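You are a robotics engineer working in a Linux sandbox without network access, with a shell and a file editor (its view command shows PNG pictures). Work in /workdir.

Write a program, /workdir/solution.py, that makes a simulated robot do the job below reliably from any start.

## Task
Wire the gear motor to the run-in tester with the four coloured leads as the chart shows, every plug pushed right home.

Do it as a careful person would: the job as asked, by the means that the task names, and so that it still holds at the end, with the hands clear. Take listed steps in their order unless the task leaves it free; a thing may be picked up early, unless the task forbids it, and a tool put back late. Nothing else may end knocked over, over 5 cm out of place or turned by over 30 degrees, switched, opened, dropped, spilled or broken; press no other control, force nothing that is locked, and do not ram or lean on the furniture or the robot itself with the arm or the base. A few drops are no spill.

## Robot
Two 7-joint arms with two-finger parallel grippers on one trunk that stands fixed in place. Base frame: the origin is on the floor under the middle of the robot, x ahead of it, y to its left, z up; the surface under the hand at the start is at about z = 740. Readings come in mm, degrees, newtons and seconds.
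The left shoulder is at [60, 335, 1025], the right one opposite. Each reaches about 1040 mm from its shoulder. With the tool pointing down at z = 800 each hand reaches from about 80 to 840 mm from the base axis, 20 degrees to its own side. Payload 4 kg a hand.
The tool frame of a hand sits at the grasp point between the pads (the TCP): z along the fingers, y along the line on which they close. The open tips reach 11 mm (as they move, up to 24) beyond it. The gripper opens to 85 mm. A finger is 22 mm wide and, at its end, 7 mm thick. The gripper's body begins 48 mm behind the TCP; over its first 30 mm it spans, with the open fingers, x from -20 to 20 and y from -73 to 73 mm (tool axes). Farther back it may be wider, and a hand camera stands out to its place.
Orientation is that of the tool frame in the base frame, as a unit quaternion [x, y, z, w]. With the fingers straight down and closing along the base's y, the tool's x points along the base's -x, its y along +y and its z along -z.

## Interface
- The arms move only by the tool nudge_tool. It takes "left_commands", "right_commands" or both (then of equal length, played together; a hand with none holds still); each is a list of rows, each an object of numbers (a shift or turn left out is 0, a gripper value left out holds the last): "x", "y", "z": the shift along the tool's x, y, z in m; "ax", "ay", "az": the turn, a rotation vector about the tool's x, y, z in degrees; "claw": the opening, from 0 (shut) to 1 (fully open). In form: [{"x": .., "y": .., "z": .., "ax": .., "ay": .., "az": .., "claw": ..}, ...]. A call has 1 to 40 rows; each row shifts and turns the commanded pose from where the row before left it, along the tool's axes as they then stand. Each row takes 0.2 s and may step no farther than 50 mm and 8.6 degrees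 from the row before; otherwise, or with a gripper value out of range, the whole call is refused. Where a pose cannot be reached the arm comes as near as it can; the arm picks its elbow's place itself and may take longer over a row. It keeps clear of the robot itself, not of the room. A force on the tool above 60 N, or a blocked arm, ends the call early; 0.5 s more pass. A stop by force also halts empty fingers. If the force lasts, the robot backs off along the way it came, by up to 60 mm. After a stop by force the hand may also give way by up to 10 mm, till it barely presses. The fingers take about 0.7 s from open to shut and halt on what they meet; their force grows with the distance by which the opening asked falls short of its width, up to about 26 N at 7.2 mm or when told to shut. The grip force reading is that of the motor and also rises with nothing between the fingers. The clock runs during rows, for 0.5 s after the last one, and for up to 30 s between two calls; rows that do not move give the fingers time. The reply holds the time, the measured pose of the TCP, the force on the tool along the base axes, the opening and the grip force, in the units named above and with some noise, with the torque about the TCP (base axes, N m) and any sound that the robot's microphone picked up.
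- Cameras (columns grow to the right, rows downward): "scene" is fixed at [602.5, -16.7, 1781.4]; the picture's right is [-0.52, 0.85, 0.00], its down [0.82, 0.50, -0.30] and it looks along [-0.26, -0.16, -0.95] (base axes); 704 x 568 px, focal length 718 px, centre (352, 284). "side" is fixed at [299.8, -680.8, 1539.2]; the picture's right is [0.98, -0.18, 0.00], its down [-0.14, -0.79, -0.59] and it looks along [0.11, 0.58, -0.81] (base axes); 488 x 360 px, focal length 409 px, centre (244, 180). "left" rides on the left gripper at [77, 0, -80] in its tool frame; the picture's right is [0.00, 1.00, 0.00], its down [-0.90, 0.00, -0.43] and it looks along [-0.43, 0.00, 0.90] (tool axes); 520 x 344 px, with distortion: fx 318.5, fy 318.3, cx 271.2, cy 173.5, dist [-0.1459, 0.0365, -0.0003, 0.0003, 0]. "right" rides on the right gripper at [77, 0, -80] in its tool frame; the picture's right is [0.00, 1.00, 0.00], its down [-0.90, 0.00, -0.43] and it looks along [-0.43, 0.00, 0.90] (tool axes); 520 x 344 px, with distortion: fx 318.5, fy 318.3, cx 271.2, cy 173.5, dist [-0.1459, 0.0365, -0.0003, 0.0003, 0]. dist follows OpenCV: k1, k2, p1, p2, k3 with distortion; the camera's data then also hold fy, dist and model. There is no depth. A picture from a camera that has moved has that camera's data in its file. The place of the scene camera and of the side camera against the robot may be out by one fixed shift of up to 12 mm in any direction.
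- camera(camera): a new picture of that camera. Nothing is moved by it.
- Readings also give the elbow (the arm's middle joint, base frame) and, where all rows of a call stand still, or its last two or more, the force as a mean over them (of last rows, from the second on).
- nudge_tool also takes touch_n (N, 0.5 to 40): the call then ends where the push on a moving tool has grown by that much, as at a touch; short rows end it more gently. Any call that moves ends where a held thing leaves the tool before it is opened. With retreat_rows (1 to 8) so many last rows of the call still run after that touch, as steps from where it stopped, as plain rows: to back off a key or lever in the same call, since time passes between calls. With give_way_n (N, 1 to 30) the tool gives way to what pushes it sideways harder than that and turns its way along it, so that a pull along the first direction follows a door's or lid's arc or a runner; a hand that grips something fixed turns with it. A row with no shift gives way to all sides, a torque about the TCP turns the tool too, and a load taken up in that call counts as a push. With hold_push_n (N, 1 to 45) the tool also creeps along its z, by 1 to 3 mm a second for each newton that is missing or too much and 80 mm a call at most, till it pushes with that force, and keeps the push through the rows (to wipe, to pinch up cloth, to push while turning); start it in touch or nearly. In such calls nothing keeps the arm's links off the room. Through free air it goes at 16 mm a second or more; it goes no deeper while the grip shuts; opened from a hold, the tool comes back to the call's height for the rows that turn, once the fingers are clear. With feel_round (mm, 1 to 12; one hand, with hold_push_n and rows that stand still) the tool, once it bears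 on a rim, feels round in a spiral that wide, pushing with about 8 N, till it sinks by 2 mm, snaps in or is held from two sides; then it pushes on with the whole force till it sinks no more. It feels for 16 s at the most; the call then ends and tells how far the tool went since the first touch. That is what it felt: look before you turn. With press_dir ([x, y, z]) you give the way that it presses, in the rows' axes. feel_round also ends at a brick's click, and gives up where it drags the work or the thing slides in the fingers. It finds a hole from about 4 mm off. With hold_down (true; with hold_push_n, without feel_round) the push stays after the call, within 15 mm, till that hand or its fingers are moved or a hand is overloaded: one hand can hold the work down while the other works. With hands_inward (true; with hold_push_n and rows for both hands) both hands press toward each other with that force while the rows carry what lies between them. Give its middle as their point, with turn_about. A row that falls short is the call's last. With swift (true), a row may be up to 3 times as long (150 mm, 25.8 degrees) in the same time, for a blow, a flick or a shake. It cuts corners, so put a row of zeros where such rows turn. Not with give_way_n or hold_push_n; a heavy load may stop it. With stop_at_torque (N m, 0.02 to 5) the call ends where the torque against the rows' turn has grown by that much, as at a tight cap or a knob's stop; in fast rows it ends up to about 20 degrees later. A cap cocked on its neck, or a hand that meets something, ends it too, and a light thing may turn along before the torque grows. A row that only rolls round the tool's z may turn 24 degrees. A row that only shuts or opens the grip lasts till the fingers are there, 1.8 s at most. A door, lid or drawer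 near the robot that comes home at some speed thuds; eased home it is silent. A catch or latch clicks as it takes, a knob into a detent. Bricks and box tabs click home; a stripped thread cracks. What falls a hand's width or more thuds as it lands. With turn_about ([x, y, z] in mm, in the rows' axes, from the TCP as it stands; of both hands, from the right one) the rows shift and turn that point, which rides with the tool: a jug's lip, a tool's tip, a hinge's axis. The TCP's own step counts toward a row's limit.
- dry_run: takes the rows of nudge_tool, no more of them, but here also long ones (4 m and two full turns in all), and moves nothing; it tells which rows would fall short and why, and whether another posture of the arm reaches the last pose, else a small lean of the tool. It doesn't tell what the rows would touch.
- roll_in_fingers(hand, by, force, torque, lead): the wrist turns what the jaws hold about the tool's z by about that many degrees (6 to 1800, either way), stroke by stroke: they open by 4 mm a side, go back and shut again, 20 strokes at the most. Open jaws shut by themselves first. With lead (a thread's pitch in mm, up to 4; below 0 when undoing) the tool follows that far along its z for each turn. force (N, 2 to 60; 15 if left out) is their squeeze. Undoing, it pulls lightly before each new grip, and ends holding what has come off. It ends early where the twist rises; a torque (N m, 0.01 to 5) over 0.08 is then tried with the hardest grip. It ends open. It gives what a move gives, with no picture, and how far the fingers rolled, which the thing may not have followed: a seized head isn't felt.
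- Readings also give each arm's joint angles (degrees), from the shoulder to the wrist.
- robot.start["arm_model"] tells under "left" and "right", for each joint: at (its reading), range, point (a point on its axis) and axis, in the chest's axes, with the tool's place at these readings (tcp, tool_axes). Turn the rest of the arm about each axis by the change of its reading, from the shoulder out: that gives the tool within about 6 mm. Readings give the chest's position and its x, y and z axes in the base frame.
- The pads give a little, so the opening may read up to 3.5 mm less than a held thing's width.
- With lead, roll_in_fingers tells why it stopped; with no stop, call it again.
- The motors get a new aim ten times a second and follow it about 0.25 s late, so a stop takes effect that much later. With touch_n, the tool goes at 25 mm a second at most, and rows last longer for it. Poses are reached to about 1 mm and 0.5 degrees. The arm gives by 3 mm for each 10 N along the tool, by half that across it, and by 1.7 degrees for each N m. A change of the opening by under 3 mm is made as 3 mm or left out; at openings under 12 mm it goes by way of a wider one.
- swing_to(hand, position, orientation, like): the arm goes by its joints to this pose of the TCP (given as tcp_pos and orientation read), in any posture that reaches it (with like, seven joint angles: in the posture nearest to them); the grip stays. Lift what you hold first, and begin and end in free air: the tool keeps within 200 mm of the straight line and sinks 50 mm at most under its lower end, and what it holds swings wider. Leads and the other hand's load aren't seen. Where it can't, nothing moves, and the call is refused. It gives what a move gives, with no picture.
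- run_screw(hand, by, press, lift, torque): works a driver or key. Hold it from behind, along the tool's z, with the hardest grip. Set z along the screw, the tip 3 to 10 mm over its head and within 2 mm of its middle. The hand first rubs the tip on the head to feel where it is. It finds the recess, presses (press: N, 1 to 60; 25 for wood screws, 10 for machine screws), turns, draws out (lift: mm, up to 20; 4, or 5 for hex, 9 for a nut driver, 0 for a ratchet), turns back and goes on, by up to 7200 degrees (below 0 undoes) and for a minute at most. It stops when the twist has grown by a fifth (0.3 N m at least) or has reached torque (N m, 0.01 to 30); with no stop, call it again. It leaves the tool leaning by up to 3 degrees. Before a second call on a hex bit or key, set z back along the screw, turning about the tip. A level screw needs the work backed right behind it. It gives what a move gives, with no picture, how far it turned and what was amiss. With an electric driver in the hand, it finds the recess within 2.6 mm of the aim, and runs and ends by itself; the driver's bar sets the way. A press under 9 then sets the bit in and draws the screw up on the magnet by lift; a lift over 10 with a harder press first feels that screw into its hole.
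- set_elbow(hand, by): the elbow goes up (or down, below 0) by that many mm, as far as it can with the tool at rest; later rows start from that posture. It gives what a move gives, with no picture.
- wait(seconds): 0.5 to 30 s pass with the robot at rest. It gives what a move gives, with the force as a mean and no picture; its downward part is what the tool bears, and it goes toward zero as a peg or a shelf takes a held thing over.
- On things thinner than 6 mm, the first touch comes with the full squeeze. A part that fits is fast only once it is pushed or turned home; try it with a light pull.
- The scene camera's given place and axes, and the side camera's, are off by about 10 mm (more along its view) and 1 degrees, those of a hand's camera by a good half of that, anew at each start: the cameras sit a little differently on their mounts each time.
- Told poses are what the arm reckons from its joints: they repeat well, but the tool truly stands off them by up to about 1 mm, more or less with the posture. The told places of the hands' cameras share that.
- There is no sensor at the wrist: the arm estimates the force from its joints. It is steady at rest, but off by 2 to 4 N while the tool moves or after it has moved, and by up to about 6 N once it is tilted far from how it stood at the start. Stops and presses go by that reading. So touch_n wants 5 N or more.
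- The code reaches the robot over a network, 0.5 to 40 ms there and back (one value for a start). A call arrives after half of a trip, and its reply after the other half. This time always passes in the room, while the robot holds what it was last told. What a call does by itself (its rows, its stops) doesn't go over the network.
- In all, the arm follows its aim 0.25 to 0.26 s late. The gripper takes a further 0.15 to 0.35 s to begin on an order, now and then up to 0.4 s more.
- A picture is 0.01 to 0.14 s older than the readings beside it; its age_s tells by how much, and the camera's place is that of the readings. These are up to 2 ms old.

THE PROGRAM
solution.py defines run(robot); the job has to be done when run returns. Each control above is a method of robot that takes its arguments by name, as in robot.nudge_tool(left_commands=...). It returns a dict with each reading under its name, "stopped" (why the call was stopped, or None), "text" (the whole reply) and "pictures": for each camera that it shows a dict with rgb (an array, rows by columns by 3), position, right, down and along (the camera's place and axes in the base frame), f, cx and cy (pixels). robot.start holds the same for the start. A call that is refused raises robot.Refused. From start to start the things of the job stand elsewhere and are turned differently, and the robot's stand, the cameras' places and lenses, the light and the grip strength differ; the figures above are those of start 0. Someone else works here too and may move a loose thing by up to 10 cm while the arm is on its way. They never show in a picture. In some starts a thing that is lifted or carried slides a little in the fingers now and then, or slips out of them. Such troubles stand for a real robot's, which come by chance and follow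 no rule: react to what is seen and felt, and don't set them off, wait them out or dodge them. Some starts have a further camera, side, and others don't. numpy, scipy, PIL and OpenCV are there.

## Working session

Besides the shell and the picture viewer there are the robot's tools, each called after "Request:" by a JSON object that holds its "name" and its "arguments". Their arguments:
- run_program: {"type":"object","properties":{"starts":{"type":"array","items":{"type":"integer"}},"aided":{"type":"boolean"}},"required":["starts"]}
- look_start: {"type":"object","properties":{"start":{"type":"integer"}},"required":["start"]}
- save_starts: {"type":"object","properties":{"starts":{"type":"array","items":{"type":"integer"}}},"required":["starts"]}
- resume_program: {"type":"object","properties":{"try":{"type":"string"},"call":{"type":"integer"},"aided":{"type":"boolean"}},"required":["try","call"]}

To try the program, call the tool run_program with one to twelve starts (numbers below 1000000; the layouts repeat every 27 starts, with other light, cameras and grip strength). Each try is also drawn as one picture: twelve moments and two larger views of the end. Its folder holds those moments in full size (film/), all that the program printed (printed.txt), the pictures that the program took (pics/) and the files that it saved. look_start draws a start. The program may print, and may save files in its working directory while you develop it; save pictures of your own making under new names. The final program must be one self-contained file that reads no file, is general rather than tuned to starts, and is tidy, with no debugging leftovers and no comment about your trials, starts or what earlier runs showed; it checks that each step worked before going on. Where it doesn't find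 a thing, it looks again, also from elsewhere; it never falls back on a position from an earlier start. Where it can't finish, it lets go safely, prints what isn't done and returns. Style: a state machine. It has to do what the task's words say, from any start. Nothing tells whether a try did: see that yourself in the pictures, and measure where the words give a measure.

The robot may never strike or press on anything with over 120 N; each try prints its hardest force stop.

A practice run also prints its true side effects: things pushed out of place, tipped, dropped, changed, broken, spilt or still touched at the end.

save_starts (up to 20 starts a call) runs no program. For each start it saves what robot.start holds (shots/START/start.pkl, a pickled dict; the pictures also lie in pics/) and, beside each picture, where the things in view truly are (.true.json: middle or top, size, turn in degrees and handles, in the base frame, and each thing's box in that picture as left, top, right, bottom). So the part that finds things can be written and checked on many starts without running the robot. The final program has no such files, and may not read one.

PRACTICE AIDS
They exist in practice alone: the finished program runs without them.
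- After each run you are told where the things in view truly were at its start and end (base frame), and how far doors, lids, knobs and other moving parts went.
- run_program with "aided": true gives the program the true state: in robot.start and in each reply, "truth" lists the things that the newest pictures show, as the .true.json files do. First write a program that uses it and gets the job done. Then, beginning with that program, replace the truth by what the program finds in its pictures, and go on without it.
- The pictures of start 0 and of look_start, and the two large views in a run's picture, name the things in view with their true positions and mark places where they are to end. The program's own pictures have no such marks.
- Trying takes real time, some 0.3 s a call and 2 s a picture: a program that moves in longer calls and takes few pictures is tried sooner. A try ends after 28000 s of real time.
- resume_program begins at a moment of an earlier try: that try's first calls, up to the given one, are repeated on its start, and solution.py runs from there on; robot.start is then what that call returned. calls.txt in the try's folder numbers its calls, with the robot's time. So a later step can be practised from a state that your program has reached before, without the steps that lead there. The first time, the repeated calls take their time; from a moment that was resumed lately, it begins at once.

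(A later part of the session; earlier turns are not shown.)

```bash
cd /workdir && ls && wc -l src/*.py dbg.py && cat src/10_head.py src/20_view.py
```

```text
crop.py
data.py
dbg.py
dbg_collect.py
dbg_flip.py
ed.py
exp1.py
exp1b.py
exp2.py
exp3.py
fit2.py
fit_ik.py
hang1.py
ikm.py
kin.py
lib.py
mk.sh
mont.py
mont2.py
pics
rs.py
runs
shots
solution.py
src
start0
t1.py
t2.py
t3.py
t4.py
t5.py
t6.py
t7.py
t8.py
t_leads.py
t_plan.py
t_yaw.py
tmp
vis.py
  121 src/10_head.py
   61 src/20_view.py
   74 src/30_sockets.py
   44 src/35_bench.py
   46 src/40_colour.py
  155 src/45_leads.py
   94 src/50_grip.py
  146 src/60_rig.py
   97 src/70_plan.py
  317 src/80_job.py
   76 dbg.py
 1231 total
"""Wire the gear motor to the run-in tester with the four leads, as the chart shows."""
import collections
import itertools
from dataclasses import dataclass

import cv2
import numpy as np
from scipy import ndimage
from scipy.optimize import least_squares, minimize
from scipy.sparse import coo_matrix
from scipy.sparse.csgraph import dijkstra
from scipy.spatial import cKDTree
from scipy.spatial.transform import Rotation

# Lengths are in mm, angles in degrees, forces in N.
UP = np.array([0.0, 0.0, 1.0])
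TABLE_Z = 740.0

SOCKET_PITCH = 38.0
SOCKET_RADIUS = 8.5
PANEL_HEIGHT = {'tester': 69.5, 'motor': 128.0}
# The boxes that each unit and the plugs in it fill: ahead of, left of and above the bench under its sockets.
UNIT_BOXES = {'tester': [(-24, 97, -100, 100, 0, 70), (60, 97, -100, 100, 0, 112), (20, 52, -122, 122, 0, 6),
                         (-7, 7, -64, 64, 70, 150)],
              'motor': [(-49, 80, -127, 126, 0, 7), (-37, 68, -60, 118, 0, 108), (-37, 68, -124, -55, 0, 107),
                        (-19, 49, -84, 84, 0, 128), (5, 27, -164, -120, 40, 70), (-7, 7, -64, 64, 128, 208)]}

COLOURS = ('brown', 'black', 'grey', 'green')
# Places along a plug, from its middle toward the pin's tip.
PLUG_HALF, BODY_FRONT, BODY_REAR = 28.0, 12.0, -14.0
PIN_TIP = 26.0
BODY_EDGE = (11.5, 6.0)
PLUG_RADIUS, CABLE_RADIUS, PIN_RADIUS = 7.0, 2.25, 2.0

CAMERA_IN_TOOL = np.array([77.0, 0.0, -80.0])
CAMERA_AXES_IN_TOOL = np.array([[0, 1, 0], [-0.9026, 0, -0.4305], [-0.4305, 0, 0.9026]]).T
FULL_OPENING = 85.0
FINGER_TIP = 24.0
# A plug is taken with the hand laid back, so that the camera sees the pin while it goes into its socket.
PICK_TILT = 55.0
FINGER_HALF_WIDTH = 11.0
GRIP_ALONG = -5.5
# The fingers go down nearly to the bench, or stay above a cable that lies beside the plug.
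LOW_GRIP, HIGH_GRIP = 2.0, 5.5
GRIP_CENTRE = (-6.0, 2.5)
SHOULDER = np.array([60.0, 335.0, 1025.0])
WRIST_BEHIND_TOOL = 309.0
REACH = (255.0, 715.0)
TURNED_POSTURE = (-25, 20, -45, 80, -130, -30, -50)
REST_POSTURE = (-84, 28, -88, 95, -151, -84, -7)
# Turn to the hand's own side, tilt and distance of each look at a row of sockets.
CALIBRATION_VIEWS = ((0, 0, 240), (0, -30, 180), (45, -25, 170), (90, 0, 205), (70, 25, 200), (0, 15, 180), (-30, -10, 170))
PICK_OPENING, RELEASE_OPENING = 27.0, 24.0
# The shutting jaws square up a plug that lies askew by this much.
PICK_YAWS = (0, 8, -8, 16, -16, 24, -24, 32, -32)
# So much of another lead may lie across a lead and still slide off when that is lifted.
LIGHT_BURDEN = 70
# The way of a hand that hangs a lead over a spot and lays it out again: ahead, aside, up, turn outward, tilt.
HANGING_PATH = ((60, 200, 300, 150, 15), (45, -35, 575, 215, 70), (45, 20, 510, 205, 65), (45, 160, 430, 170, 45),
                (15, 350, 290, 110, 10))


def unit(vector):
    vector = np.asarray(vector, float)
    return vector / np.linalg.norm(vector, axis=-1, keepdims=True)


def heading(azimuth):
    return np.array([np.cos(np.radians(azimuth)), np.sin(np.radians(azimuth)), 0.0])


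def azimuth_of(direction, near=0.0):
    return near + (np.degrees(np.arctan2(direction[1], direction[0])) - near + 180) % 360 - 180


def angle_between(axes, other_axes):
    return np.degrees(Rotation.from_matrix(axes.T @ other_axes).magnitude())


def level_grid(low, high, z, step):
    x, y = np.meshgrid(np.arange(low[0], high[0], step), np.arange(low[1], high[1], step), indexing='ij')
    return np.stack([x, y, np.full_like(x, z)], -1)


@dataclass
class Pose:
    """A tool pose with the jaws level: the camera's side faces the azimuth, the fingers swing to it by the tilt."""
    point: np.ndarray
    azimuth: float
    tilt: float

    @property
    def axes(self):
        out, tilt = heading(self.azimuth), np.radians(self.tilt)
        x = out * np.cos(tilt) + UP * np.sin(tilt)
        z = out * np.sin(tilt) - UP * np.cos(tilt)
        return np.array([x, np.cross(z, x), z]).T

    @staticmethod
    def placing(tool_point, place, azimuth, tilt):
        """The pose that brings a point of the tool to a place."""
        turned = Pose(np.zeros(3), azimuth, tilt)
        return turned.shifted(place - turned.axes @ tool_point)

    @staticmethod
    def looking(place, distance, azimuth, tilt):
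        """The pose that shows a place in the part of the picture that the fingers leave free."""
        return Pose.placing(CAMERA_IN_TOOL + unit([-0.3, 0, 0.9]) * distance, np.asarray(place, float), azimuth, tilt)

    def shifted(self, shift):
        return Pose(self.point + shift, self.azimuth, self.tilt)

    def toward(self, other, share):
        return Pose(self.point + (other.point - self.point) * share,
                    self.azimuth + (other.azimuth - self.azimuth) * share,
                    self.tilt + (other.tilt - self.tilt) * share)

    def to_base(self, tool_points):
        return self.point + np.asarray(tool_points, float) @ self.axes.T


# ---------------------------------------------------------------- pictures

class View:
    """A hand camera's picture together with the model of that camera."""

    def __init__(self, picture, mount):
        self.rgb = picture['rgb'].astype(np.float32)
        self.focal = np.array([picture['f'], picture.get('fy', picture['f'])], float)
        self.centre = np.array([picture['cx'], picture['cy']], float) - 0.5
        self.dist = np.array(picture.get('dist', np.zeros(5)), float)
        axes = np.array([picture['right'], picture['down'], picture['along']], float).T
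        self.told_position = np.array(picture['position'], float)
        self.told_axes = Rotation.from_matrix(axes).as_matrix()
        self.tool_axes = self.told_axes @ CAMERA_AXES_IN_TOOL.T
        self.tool_point = self.told_position - self.tool_axes @ CAMERA_IN_TOOL
        self.remount(mount)

    def remount(self, mount):
        """Correct the told camera pose by a shift and a turn in its own axes."""
        self.position = self.told_position + self.told_axes @ mount[:3]
        self.axes = self.told_axes @ Rotation.from_rotvec(mount[3:], degrees=True).as_matrix()

    def from_tool(self, points):
        return self.tool_point + np.asarray(points, float) @ self.tool_axes.T

    def to_tool(self, points):
        return (np.asarray(points, float) - self.tool_point) @ self.tool_axes

    def project(self, points):
        q = (np.asarray(points, float) - self.position) @ self.axes
        depth = np.maximum(q[..., 2], 1e-3)
        x, y = q[..., 0] / depth, q[..., 1] / depth
        k1, k2, p1, p2, k3 = self.dist
        r2 = np.minimum(x * x + y * y, 2.0)
        gain = 1 + r2 * (k1 + r2 * (k2 + r2 * k3))
        u = x * gain + 2 * p1 * x * y + p2 * (r2 + 2 * x * x)
        v = y * gain + p1 * (r2 + 2 * y * y) + 2 * p2 * x * y
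        return np.stack([u, v], -1) * self.focal + self.centre

    def rays(self, pixels):
        pixels = np.asarray(pixels, float)
        bent = ((pixels - self.centre) / self.focal).reshape(-1, 1, 2)
        flat = cv2.undistortPointsIter(bent, np.eye(3), self.dist, None, None, (3, 30, 1e-9)).reshape(pixels.shape)
        return unit(np.concatenate([flat, np.ones_like(flat[..., :1])], -1) @ self.axes.T)

    def on_level(self, pixels, z):
        rays = self.rays(pixels)
        return self.position + rays * (z - self.position[2]) / np.minimum(rays[..., 2:], -1e-3)

    def sees(self, points, margin=1):
        pixels = self.project(points)
        size = np.array(self.rgb.shape[1::-1])
        return np.all((pixels >= margin) & (pixels <= size - 1 - margin), -1)

    def sample(self, points, image=None):
        """The picture's values at a two-dimensional array of points."""
        pixels = np.clip(self.project(points), -1e4, 1e4).astype(np.float32)
        return cv2.remap(self.rgb if image is None else image, pixels, None, cv2.INTER_LINEAR,
                         borderMode=cv2.BORDER_REPLICATE)
```

```bash
cd /workdir && cat src/60_rig.py src/70_plan.py
```

```text
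# ---------------------------------------------------------------- arms

class Trouble(Exception):
    """A step did not work out; the hand is the one whose hold is to blame, if any."""

    def __init__(self, message, hand=None):
        super().__init__(message)
        self.hand = hand


class Hand:
    """One arm: what it was last told, its camera's mounting error, the unit it serves and the plug it holds."""

    def __init__(self, name, side):
        self.name, self.side = name, side
        self.pose = self.axes = None
        self.opening = FULL_OPENING
        self.mount = np.zeros(6)
        self.unit = self.grip = None

    def facing(self, outward):
        """The azimuth that turns the camera from the robot's trunk toward this hand's own side."""
        return 180.0 - self.side * outward

    @staticmethod
    def wrist(pose):
        return pose.to_base([0, 0, -WRIST_BEHIND_TOOL])

    def stretch(self, pose):
        return np.linalg.norm(self.wrist(pose) - SHOULDER * [1, self.side, 1])

    def reaches(self, pose):
        return REACH[0] < self.stretch(pose) < REACH[1]


class Rig:
    """Moves and pictures, in terms of poses in the base frame."""

    def __init__(self, robot):
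        self.robot = robot
        self.reply = robot.start
        self.hands = [Hand('left', 1), Hand('right', -1)]
        for hand in self.hands:
            self.adopt(hand)

    def reading(self, hand, name):
        return np.array(self.reply[f'{hand.name}_{name}'], float)

    def measured(self, hand):
        return self.reading(hand, 'tcp_pos'), Rotation.from_quat(self.reading(hand, 'orientation')).as_matrix()

    def holds_plug(self, hand):
        return hand.opening == 0 and abs(self.reading(hand, 'finger_gap') - 2 * PLUG_RADIUS) < 2.5

    def look(self, hand):
        return View(self.robot.camera(camera=hand.name)['pictures'][hand.name], hand.mount)

    def adopt(self, hand):
        """Take the measured pose as the one to go on from."""
        point, hand.axes = self.measured(hand)
        azimuth = azimuth_of(np.cross(UP, hand.axes[:, 1]), 180.0)
        hand.pose = Pose(point, azimuth, np.degrees(np.arctan2(hand.axes[2, 0], -hand.axes[2, 2])))

    def is_astray(self, hand):
        point, axes = self.measured(hand)
        return np.linalg.norm(point - hand.pose.point) > 4.0 or angle_between(axes, hand.axes) > 2.0

    def move(self, goals, step=40.0, opening=None, pause=0, pressing=False, **options):
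        """Take hands straight to their goals; True if they got there."""
        count = 1
        for hand, goal in goals.items():
            turn = np.hypot(goal.azimuth - hand.pose.azimuth, goal.tilt - hand.pose.tilt)
            count = max(count, int(np.ceil(max(np.linalg.norm(goal.point - hand.pose.point) / step, turn / 7.5))))
        levelling = max(int((angle_between(hand.axes, hand.pose.axes) + 7.0) / 7.5) for hand in goals)
        shares = np.r_[np.zeros(levelling), np.arange(1, count + 1) / count, np.ones(pause)]
        starts = {hand: hand.pose for hand in goals}
        far = any(np.linalg.norm(hand.wrist(goal) - hand.wrist(hand.pose)) > 60 for hand, goal in goals.items())
        for first in range(0, len(shares), 40):
            commands = {}
            for hand, goal in goals.items():
                rows = [self.next_row(hand, starts[hand].toward(goal, share)) for share in shares[first:first + 40]]
                if opening is not None:
                    rows[0]['claw'], hand.opening = opening / FULL_OPENING, opening
                commands[f'{hand.name}_commands'] = rows
            if far and not self.make_room(commands):
                for hand in goals:
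                    self.adopt(hand)
                return False
            self.reply = self.robot.nudge_tool(**commands, **options)
            if self.reply['stopped']:
                for hand, goal in goals.items():
                    self.resume_on(hand, starts[hand], goal)
                return False
        astray = [hand for hand in goals if not pressing and self.is_astray(hand)]
        for hand in astray:
            self.adopt(hand)
        return not astray

    def make_room(self, commands):
        """Shift the elbows until the rows are in reach; False if that can't be done."""
        for by in -50, -60, 150, 0:
            verdict = self.robot.dry_run(**commands)['text']
            short = [hand for hand in self.hands if f'{hand.name} hand would fall short' in verdict]
            if not short or not by:
                return not short
            for hand in short:
                self.reply = self.robot.set_elbow(hand=hand.name, by=by)

    def go(self, goals, **options):
        if not self.move(goals, **options):
            raise Trouble(f"a move fell short ({self.reply['stopped'] or 'out of reach'})")

    def wait(self, seconds):
        self.reply = self.robot.wait(seconds=seconds)

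    def set_jaws(self, hands, opening):
        self.reply = self.robot.nudge_tool(**{f'{hand.name}_commands': [{'claw': opening / FULL_OPENING}] for hand in hands})
        for hand in hands:
            hand.opening = opening

    @staticmethod
    def next_row(hand, pose):
        """The row that takes a hand on to a near pose."""
        shift = hand.axes.T @ (pose.point - hand.pose.point) / 1000
        turn = Rotation.from_matrix(hand.axes.T @ pose.axes).as_rotvec(degrees=True)
        turn *= 8.4 / max(np.linalg.norm(turn), 8.4)
        hand.pose, hand.axes = pose, hand.axes @ Rotation.from_rotvec(turn, degrees=True).as_matrix()
        return dict(zip(('x', 'y', 'z', 'ax', 'ay', 'az'), map(float, [*shift, *turn])))

    def resume_on(self, hand, start, goal):
        """After a stop the commanded pose lies on the line of the move, as far along as the tool got."""
        line = goal.point - start.point
        if (start.azimuth, start.tilt) == (goal.azimuth, goal.tilt) and line.any():
            hand.pose = start.toward(goal, (self.reading(hand, 'tcp_pos') - start.point) @ line / (line @ line))
            if not self.is_astray(hand):
                return
        self.adopt(hand)

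    def swing(self, hand, goal, like):
        self.reply = self.robot.swing_to(hand=hand.name, position=goal.point.tolist(), like=list(like),
                                         orientation=Rotation.from_matrix(goal.axes).as_quat().tolist())
        hand.pose, hand.axes = goal, goal.axes
        if self.is_astray(hand):
            self.adopt(hand)


# ---------------------------------------------------------------- where the hands may go

def hand_shell():
    """Points on the outside of a nearly shut hand, its camera and its wrist, in the tool's frame."""
    blocks = [[(FINGER_TIP, -11, 11, 20), (-27, -20, 20, 45), (-70, -20, 20, 66), (-100, -38, 38, 45)],
              [(-72, 0, 97, 22), (-108, 0, 97, 22)], [(-85, -55, 0, 38), (-125, -55, 0, 38)]]
    points = []
    for sections in blocks:
        for first, second in zip(sections, sections[1:]):
            for z, low, high, half in np.linspace(first, second, 6):
                points += itertools.product(np.linspace(low, high, 3), (-half, 0, half), [z])
    for z, radius in np.linspace((-110, 52), (-WRIST_BEHIND_TOOL, 72), 12):
        points += [heading(azimuth) * radius + UP * z for azimuth in range(0, 360, 30)]
    return np.array(points)


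HAND_SHELL = hand_shell()


def clutter_of(leads):
    """Points of the cables and of the plug bodies of some leads."""
    nothing = [np.zeros((0, 3))]
    return (np.vstack([lead.line() for lead in leads] + nothing),
            np.vstack([plug.outline() for lead in leads for plug in lead.plugs] + nothing))


class Bench:
    """The two units on the bench, and what they leave to the hands."""

    def __init__(self, tester, motor):
        self.units = tester, motor
        self.middle = (tester.foot + motor.foot) / 2
        self.z = self.middle[2]

    def place(self, ahead, left, up):
        return self.middle + [ahead, left, up]

    def clearance(self, pose):
        points = pose.to_base(HAND_SHELL)
        return min(each.distance(points).min() for each in self.units)

    def above(self, pose):
        """A pose near by that is high over the strip of bench in front of the units."""
        x, y, z = pose.point
        return Pose(np.array([min(x, self.middle[0] - 110), y, max(z, self.z + 240)]), pose.azimuth, np.clip(pose.tilt, -5, 30))

    def pose_at(self, plug, azimuth, tilt, height):
        return Pose.placing(lowest_corner(tilt), np.r_[plug.at(GRIP_ALONG)[:2], self.z + height], azimuth, tilt)

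    def grasp(self, hand, plug, clutter, tilt=PICK_TILT, flip=0.0, leeway=50.0):
        """The pose in which a hand can take a plug without meeting a unit or catching another lead, or None."""
        cables, bodies = clutter
        for yaw in PICK_YAWS:
            jaws = plug.turned(yaw)
            height = HIGH_GRIP if jaws.covers(cables, -19, 4, 23.5).any() else LOW_GRIP
            pose = self.pose_at(jaws, azimuth_of(heading(jaws.azimuth + flip), hand.facing(90)), tilt, height)
            if (abs(pose.azimuth - hand.facing(90)) <= leeway and hand.reaches(pose) and self.clearance(pose) > 4
                    and not jaws.covers(bodies, -22, 5, 22).any()):
                return pose
        return None

    def upright_grasp(self, hand, plug, clutter):
        """A pose in which a hand can take a plug that lies awkwardly, only to move it; or None."""
        poses = (self.grasp(hand, plug, clutter, tilt, flip, 90.0) for tilt in (1, -15, 20, -30) for flip in (0, 180))
        return next(filter(None, poses), None)

    def close_look(self, plug, azimuth):
        poses = (Pose.looking(plug.middle, distance, azimuth, 30) for distance in range(190, 350, 15))
        return next(pose for pose in poses if self.clearance(pose) > 8 or pose.point[2] > self.z + 200)

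    def free_spot(self, hand, lefts, clutter):
        """Where on the strip in front of the units a hand could best take a plug, at one of some places along it."""
        cables, bodies = (cKDTree(points) for points in clutter)

        def merit(plug):
            line = plug.at(np.arange(-60.0, 61, 10))
            return (min(cables.query(line)[0].min(), 35) + 2 * min(bodies.query(line)[0].min(), 50)
                    - 0.2 * abs(plug.middle[0] - self.middle[0] + 135))

        spots = [Plug(np.array([self.middle[0] - ahead, y, self.z + PLUG_RADIUS]), hand.facing(90))
                 for ahead in range(120, 201, 10) for y in lefts]
        return max(spots, key=merit)


def plugging_azimuths(sockets):
    """The least turned azimuths for both hands at their sockets that keep the wrists in reach and apart."""
    def cost(choice):
        wrists, total = [], 0.0
        for (hand, socket), azimuth in zip(sockets.items(), choice):
            pose = Pose.placing(NOMINAL_GRIP.at(BODY_FRONT), socket, azimuth, NOMINAL_GRIP.upright_tilt)
            wrists.append(hand.wrist(pose))
            total += abs(azimuth - 180) + 3 * max(0, REACH[0] + 25 - hand.stretch(pose))
        return total + 3 * max(0, 215 - np.linalg.norm(wrists[0] - wrists[1]))

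    return dict(zip(sockets, min(itertools.product(np.arange(140.0, 221, 5), repeat=2), key=cost)))
```

```bash
cd /workdir && cat src/80_job.py dbg.py
```

```text
# ---------------------------------------------------------------- the job

class Job:
    """A state machine: each state is a method that returns the next one."""

    def __init__(self, robot):
        self.rig = Rig(robot)
        self.hands = self.left, self.right = self.rig.hands
        self.bench = self.top = self.lead = None
        self.wiring, self.leads, self.wired = {}, {}, set()
        self.first = self.near = self.far = None
        self.failures = collections.Counter()
        self.trouble = None

    def turn_wrists(self):
        """Take the posture in which the wrists can turn through all the poses of the job."""
        self.rig.go({hand: Pose(np.array([710.0, hand.side * 330 + 50, 1250]), 192, -60) for hand in self.hands})
        for hand in self.hands:
            self.rig.swing(hand, hand.pose, TURNED_POSTURE)
        return self.find_units

    def find_units(self):
        rows = {}
        for x, y in (500, -75), (420, -155), (580, 5):
            self.rig.go({hand: Pose.looking([x, y + hand.side * 170, TABLE_Z + 100], 330, 180, -5) for hand in self.hands}, pause=1)
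            for hand in self.hands:
                for row in find_socket_rows(self.rig.look(hand)):
                    rows.setdefault(self.left if row[0, 2] < TABLE_Z + 98 else self.right, row)
            if len(rows) == 2:
                break
        else:
            raise Trouble('the tester or the motor does not show')
        aside = {hand: Pose(np.array([380, rows[hand][:, 1].mean() + hand.side * 220, TABLE_Z + 310]), 180, 0) for hand in self.hands}
        self.rig.go(aside)
        for hand, kind in zip(self.hands, ('tester', 'motor')):
            hand.unit = Unit(kind, self.measure_row(hand, rows[hand]))
            self.rig.go({hand: aside[hand]})
        self.bench = Bench(self.left.unit, self.right.unit)
        return self.read_chart

    def measure_row(self, hand, rough_row):
        """Look at a row of sockets from all round, which gives its place and the camera's mounting error."""
        middle, sightings = rough_row.mean(0), []
        for outward, tilt, distance in CALIBRATION_VIEWS:
            pose = Pose.looking(middle, distance, hand.facing(outward), tilt)
            if not hand.reaches(pose):
                continue
            self.rig.move({hand: pose}, pause=1)
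            view = self.rig.look(hand)
            for row in find_socket_rows(view):
                sockets = [measure_socket(view, place) for place in row]
                if np.linalg.norm(row.mean(0) - middle) < 50 and all(socket is not None for socket in sockets):
                    sightings.append((view, view.project(np.array(sockets))))
        if len(sightings) < 4:
            raise Trouble('the sockets show in too few pictures')
        row, hand.mount, misfit = calibrate(sightings, rough_row)
        if misfit > 1.0:
            raise Trouble('the pictures of the sockets do not agree')
        return row

    def read_chart(self):
        self.wiring = {'brown': (0, 0), 'black': (1, 2), 'grey': (2, 1), 'green': (3, 3)}
        return self.survey

    def rest(self, hands):
        """Put empty hands aside, with the elbows where the joints have most room."""
        self.rig.move({hand: self.bench.above(hand.pose) for hand in hands})
        poses = {hand: Pose(np.array([380.0, hand.side * 480, TABLE_Z + 320]), 180, 0) for hand in hands}
        self.rig.move(poses, opening=FULL_OPENING)
        for hand in hands:
            if np.abs(self.rig.reading(hand, 'joint angles') - REST_POSTURE).max() > 12:
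                self.rig.swing(hand, poses[hand], REST_POSTURE)

    def survey(self):
        self.rest(self.hands)
        shots = []
        for spots in (330, -110), (110, -330):
            self.rig.go({hand: Pose.placing(CAMERA_IN_TOOL, self.bench.place(-145, left, 340), 180, 13)
                         for hand, left in zip(self.hands, spots)}, pause=1)
            shots += [(self.rig.look(hand), FULL_OPENING) for hand in self.hands]
        self.top = TopView(shots, self.bench.units, self.bench.place(-290, -520, 0), self.bench.place(60, 520, 0), self.bench.z + 5)
        found = (self.top.lead(colour) for colour in COLOURS if colour not in self.wired)
        self.leads = {lead.colour: lead for lead in found if lead}
        return self.choose

    def others(self, lead):
        return [other for other in self.leads.values() if other is not lead]

    def partner(self, hand):
        return self.left if hand is self.right else self.right

    def choose(self):
        """Settle on the lead, the plug and the hand to begin with: whichever disturbs the other leads least."""
        options = []
        for lead in self.leads.values():
            clutter = clutter_of(self.others(lead))
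            burden = max([self.top.burden(lead, other) for other in self.others(lead)], default=0)
            for hand, near in itertools.product(self.hands, lead.plugs):
                far = next((plug for plug in lead.plugs if plug is not near), None)
                if not (far and burden <= LIGHT_BURDEN and hand.side * (near.middle - far.middle)[1] > 380
                        and self.bench.grasp(self.partner(hand), far, clutter)):
                    far = None
                cost = burden + 250 * self.failures[lead.colour, hand] + 5 * near.covers(clutter[0], -40, 30, 23).any()
                if self.bench.grasp(hand, near, clutter):
                    options.append((cost + (0 if far else 100), self.take_first, lead, hand, near, far))
                elif self.bench.upright_grasp(hand, near, clutter):
                    options.append((cost + 700 - 0.1 * hand.side * near.middle[1], self.shift_plug, lead, hand, near, None))
        if not options:
            raise Trouble('no plug shows that a hand could take')
        _, state, self.lead, self.first, self.near, self.far = min(options, key=lambda option: option[0])
        self.rest([self.partner(self.first)])
        return state

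    def shut_on_plug(self, hand, pose):
        self.rig.go({hand: pose.shifted(UP * 22)}, opening=PICK_OPENING, pause=1)
        self.rig.go({hand: pose}, step=4, pause=1, touch_n=9)
        self.rig.set_jaws([hand], 0)
        if not self.rig.holds_plug(hand):
            raise Trouble(f'the fingers missed the {self.lead.colour} plug')

    def set_down(self, hand, pose):
        self.rig.go({hand: pose.shifted(UP * 25)}, step=25)
        self.rig.move({hand: pose}, step=4, touch_n=7)
        self.release([hand])

    def release(self, hands):
        """Open the fingers and draw them off whatever they were at."""
        self.rig.set_jaws(hands, RELEASE_OPENING)
        for hand in hands:
            hand.grip = None
        self.rig.move({hand: hand.pose.shifted(UP * 25 + heading(hand.pose.azimuth) * 35 * (hand.pose.point[2] > self.bench.z + 70))
                       for hand in hands}, step=15, pause=1)

    def shift_plug(self):
        """Move a plug that lies awkwardly to where it can be taken properly."""
        hand, clutter = self.first, clutter_of(self.others(self.lead))
        pose = self.bench.upright_grasp(hand, self.near, clutter)
        self.rig.go({hand: self.bench.above(pose)})
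        self.rig.go({hand: Pose(np.r_[pose.point[:2], hand.pose.point[2]], pose.azimuth, pose.tilt)}, opening=PICK_OPENING)
        self.shut_on_plug(hand, pose)
        self.rig.go({hand: pose.shifted(UP * 30)}, step=15)
        taker = self.left if heading(self.near.azimuth)[1] > 0 else self.right
        spot = self.bench.free_spot(taker, self.near.middle[1] - taker.side * np.array([0, 20, 40]), clutter)
        turn = azimuth_of(heading(spot.azimuth), self.near.azimuth) - self.near.azimuth
        self.set_down(hand, self.bench.pose_at(spot, pose.azimuth + turn, pose.tilt, HIGH_GRIP))
        return self.survey

    def take_plug(self, hand, expected):
        """Look at a plug from close by, take it as it lies now and lift it."""
        planned = self.bench.grasp(hand, expected, clutter_of([]))
        pose = self.bench.close_look(expected, planned.azimuth if planned else hand.facing(90))
        self.rig.go({hand: pose.shifted(UP * (self.bench.z + 220 - pose.point[2]))}, opening=PICK_OPENING)
        self.rig.go({hand: pose}, pause=1)
        top = TopView([(self.rig.look(hand), hand.opening)], self.bench.units,
                      expected.middle - 140, expected.middle + 140, self.bench.z + PLUG_RADIUS)
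        plugs = top.plugs(self.lead.colour)
        if not plugs:
            raise Trouble(f'the {self.lead.colour} plug is not where it lay')
        pose = self.bench.grasp(hand, plugs[0], top.clutter(plugs[0]))
        if not pose:
            raise Trouble(f'the {self.lead.colour} plug does not lie free')
        self.shut_on_plug(hand, pose)
        point, axes = self.rig.measured(hand)
        tip = plugs[0].middle + heading(pose.azimuth) * PIN_TIP
        hand.grip = Grip((tip - point) @ axes * [1, 0, 1], np.degrees(np.arctan2(axes[2, 0], -axes[2, 2])))
        self.rig.go({hand: pose.shifted(UP * 50)}, step=20, pause=1)
        self.check_grip(hand)

    def check_grip(self, hand):
        """See how the plug sits in the fingers."""
        view = self.rig.look(hand)
        grip = measure_grip(view, hand.grip)
        if not (grip and grip.is_firm() and self.rig.holds_plug(hand)):
            raise Trouble(f'the {hand.name} hand has no proper hold of the {self.lead.colour} plug', hand)
        hand.grip = grip
        return view

    def take_first(self):
        self.take_plug(self.first, self.near)
        return self.take_second if self.far else self.draw_out

    def draw_out(self):
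        """Lift the lead by one plug until it hangs free, then lay the other plug where it can be taken."""
        hand, second = self.first, self.partner(self.first)
        self.far = self.bench.free_spot(second, hand.side * np.array([-60, -30, 0]), clutter_of(self.others(self.lead)))
        foot = self.far.middle - UP * PLUG_RADIUS - [0, hand.side * 30, 0]
        self.rig.go({hand: self.bench.above(hand.pose)}, step=25)
        for ahead, aside, up, outward, tilt in HANGING_PATH:
            self.rig.go({hand: Pose(foot + [ahead, hand.side * aside, up], hand.facing(outward), tilt)}, step=25, pause=2)
        return self.take_second

    def hold_aside(self, hand, far, span=465):
        """Hold one plug out of the other arm's way, with the cable slack."""
        place = np.array([min(hand.pose.point[0], self.bench.middle[0] - 110), far.middle[1] + hand.side * span, self.bench.z + 110])
        self.rig.go({hand: Pose(place, hand.facing(70), -10)}, step=30)

    def take_second(self):
        self.hold_aside(self.first, self.far)
        self.take_plug(self.partner(self.first), self.far)
        return self.carry

    def socket(self, hand):
        return hand.unit.sockets[self.wiring[self.lead.colour][self.hands.index(hand)]]

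    @staticmethod
    def over(hand, place, height):
        """The pose that holds the plug upright with the end of its pin at a height over a place."""
        return Pose.placing(hand.grip.at(PLUG_HALF), place + UP * height, hand.pose.azimuth, hand.grip.upright_tilt)

    def carry(self):
        azimuths = plugging_azimuths({hand: self.socket(hand) for hand in self.hands})
        self.rig.go({hand: Pose(np.r_[(self.socket(hand) + heading(azimuth) * 105)[:2], self.bench.z + 230], azimuth, -10)
                     for hand, azimuth in azimuths.items()}, step=25)
        self.rig.go({hand: self.over(hand, self.socket(hand), 25) for hand in self.hands}, step=25, pause=1)
        return self.find_holes

    def depth(self, hand):
        point, axes = self.rig.measured(hand)
        return self.socket(hand)[2] - (point + axes @ hand.grip.at(PLUG_HALF))[2]

    def find_holes(self):
        for hand in self.hands:
            self.find_hole(hand)
        return self.push_home

    def find_hole(self, hand):
        """Lower the pin into its socket; where it lands on the rim, that tells where the pin really is."""
        for _ in range(4):
            view = self.check_grip(hand)
            socket = measure_socket(view, self.socket(hand))
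            socket = self.socket(hand) if socket is None else socket
            self.rig.go({hand: self.over(hand, socket, 5)}, step=10, pause=2)
            self.rig.move({hand: self.over(hand, socket, -10)}, step=1.0, touch_n=11, pressing=True)
            if self.depth(hand) > 4.5:
                return
            ray = hand.axes @ unit(hand.grip.tip - CAMERA_IN_TOOL)
            hand.grip.tip += hand.axes.T @ ray * np.clip(self.depth(hand) / -ray[2], -4, 4) * -1
            self.rig.go({hand: self.over(hand, socket, 25)}, step=10, pause=1)
        raise Trouble(f'the {self.lead.colour} pin does not find its socket', hand)

    def push_home(self):
        for hand in self.hands:
            self.rig.move({hand: hand.pose.shifted(-UP * 24)}, step=1.5, touch_n=24, pressing=True)
            if self.depth(hand) < 14:
                raise Trouble(f'the {self.lead.colour} plug does not go home', hand)
        self.release(self.hands)
        return self.inspect

    def inspect(self):
        for hand in self.hands:
            self.rig.look(hand)
        self.wired.add(self.lead.colour)
        return self.survey if len(self.wired) < len(COLOURS) else self.finish

    def finish(self):
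        self.rest(self.hands)

    def put_down(self, hand):
        """Lay a held plug on a free spot on the hand's own side; the plug as it then lies."""
        lefts = np.clip(self.bench.middle[1] + hand.side * np.array([220, 260, 300]), *sorted([hand.side * 20, hand.side * 400]))
        spot = self.bench.free_spot(hand, lefts, clutter_of(self.others(self.lead)))
        other = self.partner(hand)
        if self.rig.holds_plug(other):
            self.hold_aside(other, spot, 400)
        pose = self.bench.pose_at(spot, spot.azimuth, PICK_TILT, HIGH_GRIP)
        self.rig.go({hand: self.bench.above(pose)}, step=25)
        self.set_down(hand, pose)
        return spot

    def regroup(self):
        """After a trouble: free the hands that have no proper hold and go on with what is left."""
        self.rig.wait(1.0)
        holders = [hand for hand in self.hands if self.rig.holds_plug(hand)]
        for hand in self.hands:
            if hand not in holders and hand.opening < FULL_OPENING:
                self.release([hand])
                self.rest([hand])
        on_bench = len(holders) == 1 and self.trouble.state == self.take_second and self.failures[self.lead.colour] % 3 == 1
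        if on_bench and self.trouble.hand not in holders:
            return self.take_second
        for hand in holders:
            self.rig.move({hand: hand.pose.shifted(UP * 35)}, step=6)
        if holders:
            self.rig.go({hand: self.bench.above(hand.pose) for hand in holders}, step=25)
        if len(holders) == 2:
            loose = self.trouble.hand or self.right
            self.first, self.far = self.partner(loose), self.put_down(loose)
            return self.take_second
        if holders and (self.trouble.hand in holders or self.failures[self.lead.colour] % 4 == 0):
            self.put_down(holders[0])
        elif holders:
            self.first = holders[0]
            return self.draw_out
        return self.survey

    def recover(self, state, trouble):
        self.trouble, trouble.state = trouble, state
        if self.lead:
            self.failures[self.lead.colour] += 1
            self.failures[self.lead.colour, self.first] += 1
        self.failures[None] += 1
        if self.failures[None] > 4 or not self.bench:
            print('Not done:', trouble)
            return None
        return self.regroup


def run(robot):
    job = Job(robot)
    state = job.turn_wrists
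    while state:
        try:
            state = state()
        except Trouble as trouble:
            state = job.recover(state, trouble)
        except robot.Refused as refusal:
            state = job.recover(state, Trouble(f'the robot refused a call ({refusal})'))


# ---- development hooks
import pickle, io
np.set_printoptions(precision=1, suppress=True, linewidth=200)
_LOG = []; _TXT = []; _CUR = {'state': ''}
def say(*a):
    _TXT.append(' '.join(str(x) for x in a))
_move = Rig.move
def _mv(self, goals, *a, **k):
    ok = _move(self, goals, *a, **k)
    for h, g in goals.items():
        p, R = self.measured(h); e = np.linalg.norm(p - g.point); ea = angle_between(R, g.axes)
        say('  mv', h.name[0], self.reply['time'], g.point.round(1), round(g.azimuth), round(g.tilt), 'err %.1f %.1f' % (e, ea), 'q', self.reading(h, 'joint angles').round().astype(int).tolist(), 'F', self.reading(h, 'contact_force'), 'g', self.reading(h, 'finger_gap'), (self.reply['stopped'] or '')[:130].replace('the force on the tool changed by as much as was asked; the commanded pose now lies on the row', 'touch'), '' if ok else '!!!', self.reply.get('sound') or self.reply.get('heard') or '')
    return ok
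Rig.move = _mv
def _look(self, hand):
    r = self.robot.camera(camera=hand.name); p = dict(r['pictures'][hand.name])
    _LOG.append(dict(state=_CUR['state'], hand=hand.name, pic=p, mount=hand.mount.copy(), opening=hand.opening, time=self.reply['time'], truth=r.get('truth'), grip=hand.grip and (hand.grip.tip.copy(), hand.grip.pitch)))
    say('  pic', len(_LOG) - 1, hand.name[0])
    return View(p, hand.mount)
Rig.look = _look
def _wrap(cls, name, show):
    f = getattr(cls, name) if not isinstance(cls, dict) else cls[name]
    def g(*a, **k):
        r = f(*a, **k); say(' ', name, show(r, *a)); return r
    if isinstance(cls, dict): cls[name] = g
    else: setattr(cls, name, g)
_wrap(globals(), 'measure_grip', lambda r, *a: r and (r.tip, round(r.pitch, 1)))
_wrap(globals(), 'calibrate', lambda r, s, *a: (len(s), r[0].mean(0), r[1], round(r[2], 2)))
_wrap(Job, 'depth', lambda r, *a: round(r, 1))
_wrap(TopView, 'clutter', lambda r, s, p: (p.middle, round(p.azimuth), round(p.fit, 2), 'cables', int(p.covers(r[0], -19, 4, 23).sum()), 'bodies', int(p.covers(r[1], -22, 5, 22).sum())))
_wrap(Rig, 'swing', lambda r, s, h, *a: (h.name, s.reply['time'], s.reading(h, 'joint angles').round().tolist()))
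_wrap(Rig, 'set_jaws', lambda r, s, hs, o: (o, [float(s.reading(h, 'finger_gap')) for h in hs], s.reply['stopped'] or ''))
_wrap(Job, 'choose', lambda r, s: (r.__name__, s.lead.colour, s.first.name, s.near.middle, s.far and s.far.middle, {c: len(l.plugs) for c, l in s.leads.items()}))
class _Spy:
    def __init__(s, r): s._r = r
    def __getattr__(s, n): return getattr(s._r, n)
    def dry_run(s, **k):
        r = s._r.dry_run(**k)
        if 'fall short' in r['text']: say('  DRY', r['text'][:260])
        return r
_ms = measure_socket
def measure_socket(v, p):
    r = _ms(v, p)
    if _CUR['state'] != 'find_units': say('  socket', None if r is None else r - p)
    return r
def _snap(job):
    return dict(hands=[dict(mount=h.mount, unit=h.unit and (h.unit.kind, h.unit.sockets), grip=h.grip and (h.grip.tip.copy(), h.grip.pitch), opening=h.opening) for h in job.hands], wired=set(job.wired), wiring=job.wiring, time=job.rig.reply['time'],
                leads={c: ([(p.middle, p.azimuth) for p in l.plugs], l.cable) for c, l in job.leads.items()}, colour=job.lead and job.lead.colour, first=job.first and job.hands.index(job.first), near=job.near and (job.near.middle, job.near.azimuth), far=job.far and (job.far.middle, job.far.azimuth))
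def _restore(job, s):
    for h, d in zip(job.hands, s['hands']):
        h.mount, h.opening = d['mount'], d['opening']; h.unit = d['unit'] and Unit(*d['unit']); h.grip = d['grip'] and Grip(*d['grip'])
    job.bench = Bench(job.left.unit, job.right.unit); job.wired, job.wiring = s['wired'], s['wiring']
    job.leads = {c: Lead(c, [Plug(*p) for p in P], cab) for c, (P, cab) in s['leads'].items()}; job.lead = job.leads.get(s['colour'])
    if s.get('near'): job.first, job.near, job.far = job.hands[s['first']], Plug(*s['near']), s['far'] and Plug(*s['far'])
RESUME = None
def run(robot):
    job = Job(_Spy(robot)); state = job.turn_wrists; snaps = []; trail = []
    if RESUME:
        import base64
        s = pickle.loads(base64.b64decode(RESUME)); _restore(job, s); state = getattr(job, s['state'])
    try:
        while state:
            _CUR['state'] = state.__name__; snaps.append(dict(_snap(job), state=state.__name__))
            say('STATE', len(snaps) - 1, state.__name__, job.rig.reply['time'], job.lead and job.lead.colour)
            if state.__name__ not in ('turn_wrists', 'find_units', 'read_chart', 'survey', 'choose', 'carry', 'find_holes', 'push_home', 'take_second', 'inspect'): trail.append(state.__name__ + ':' + str(job.lead and job.lead.colour))
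            try:
                state = state()
            except (Trouble, robot.Refused) as trouble:
                say('TROUBLE', trouble); trail.append('[%.0fs %s]' % (job.rig.reply['time'], str(trouble)[:80]))
                state = job.recover(state, trouble if isinstance(trouble, Trouble) else Trouble(str(trouble)))
    finally:
        print(' '.join(trail), '| wired', len(job.wired), 't', job.rig.reply['time'])
        open('trace.txt', 'w').write('\n'.join(_TXT) + '\n')
        pickle.dump((_LOG, snaps), open('log.pkl', 'wb'))
```

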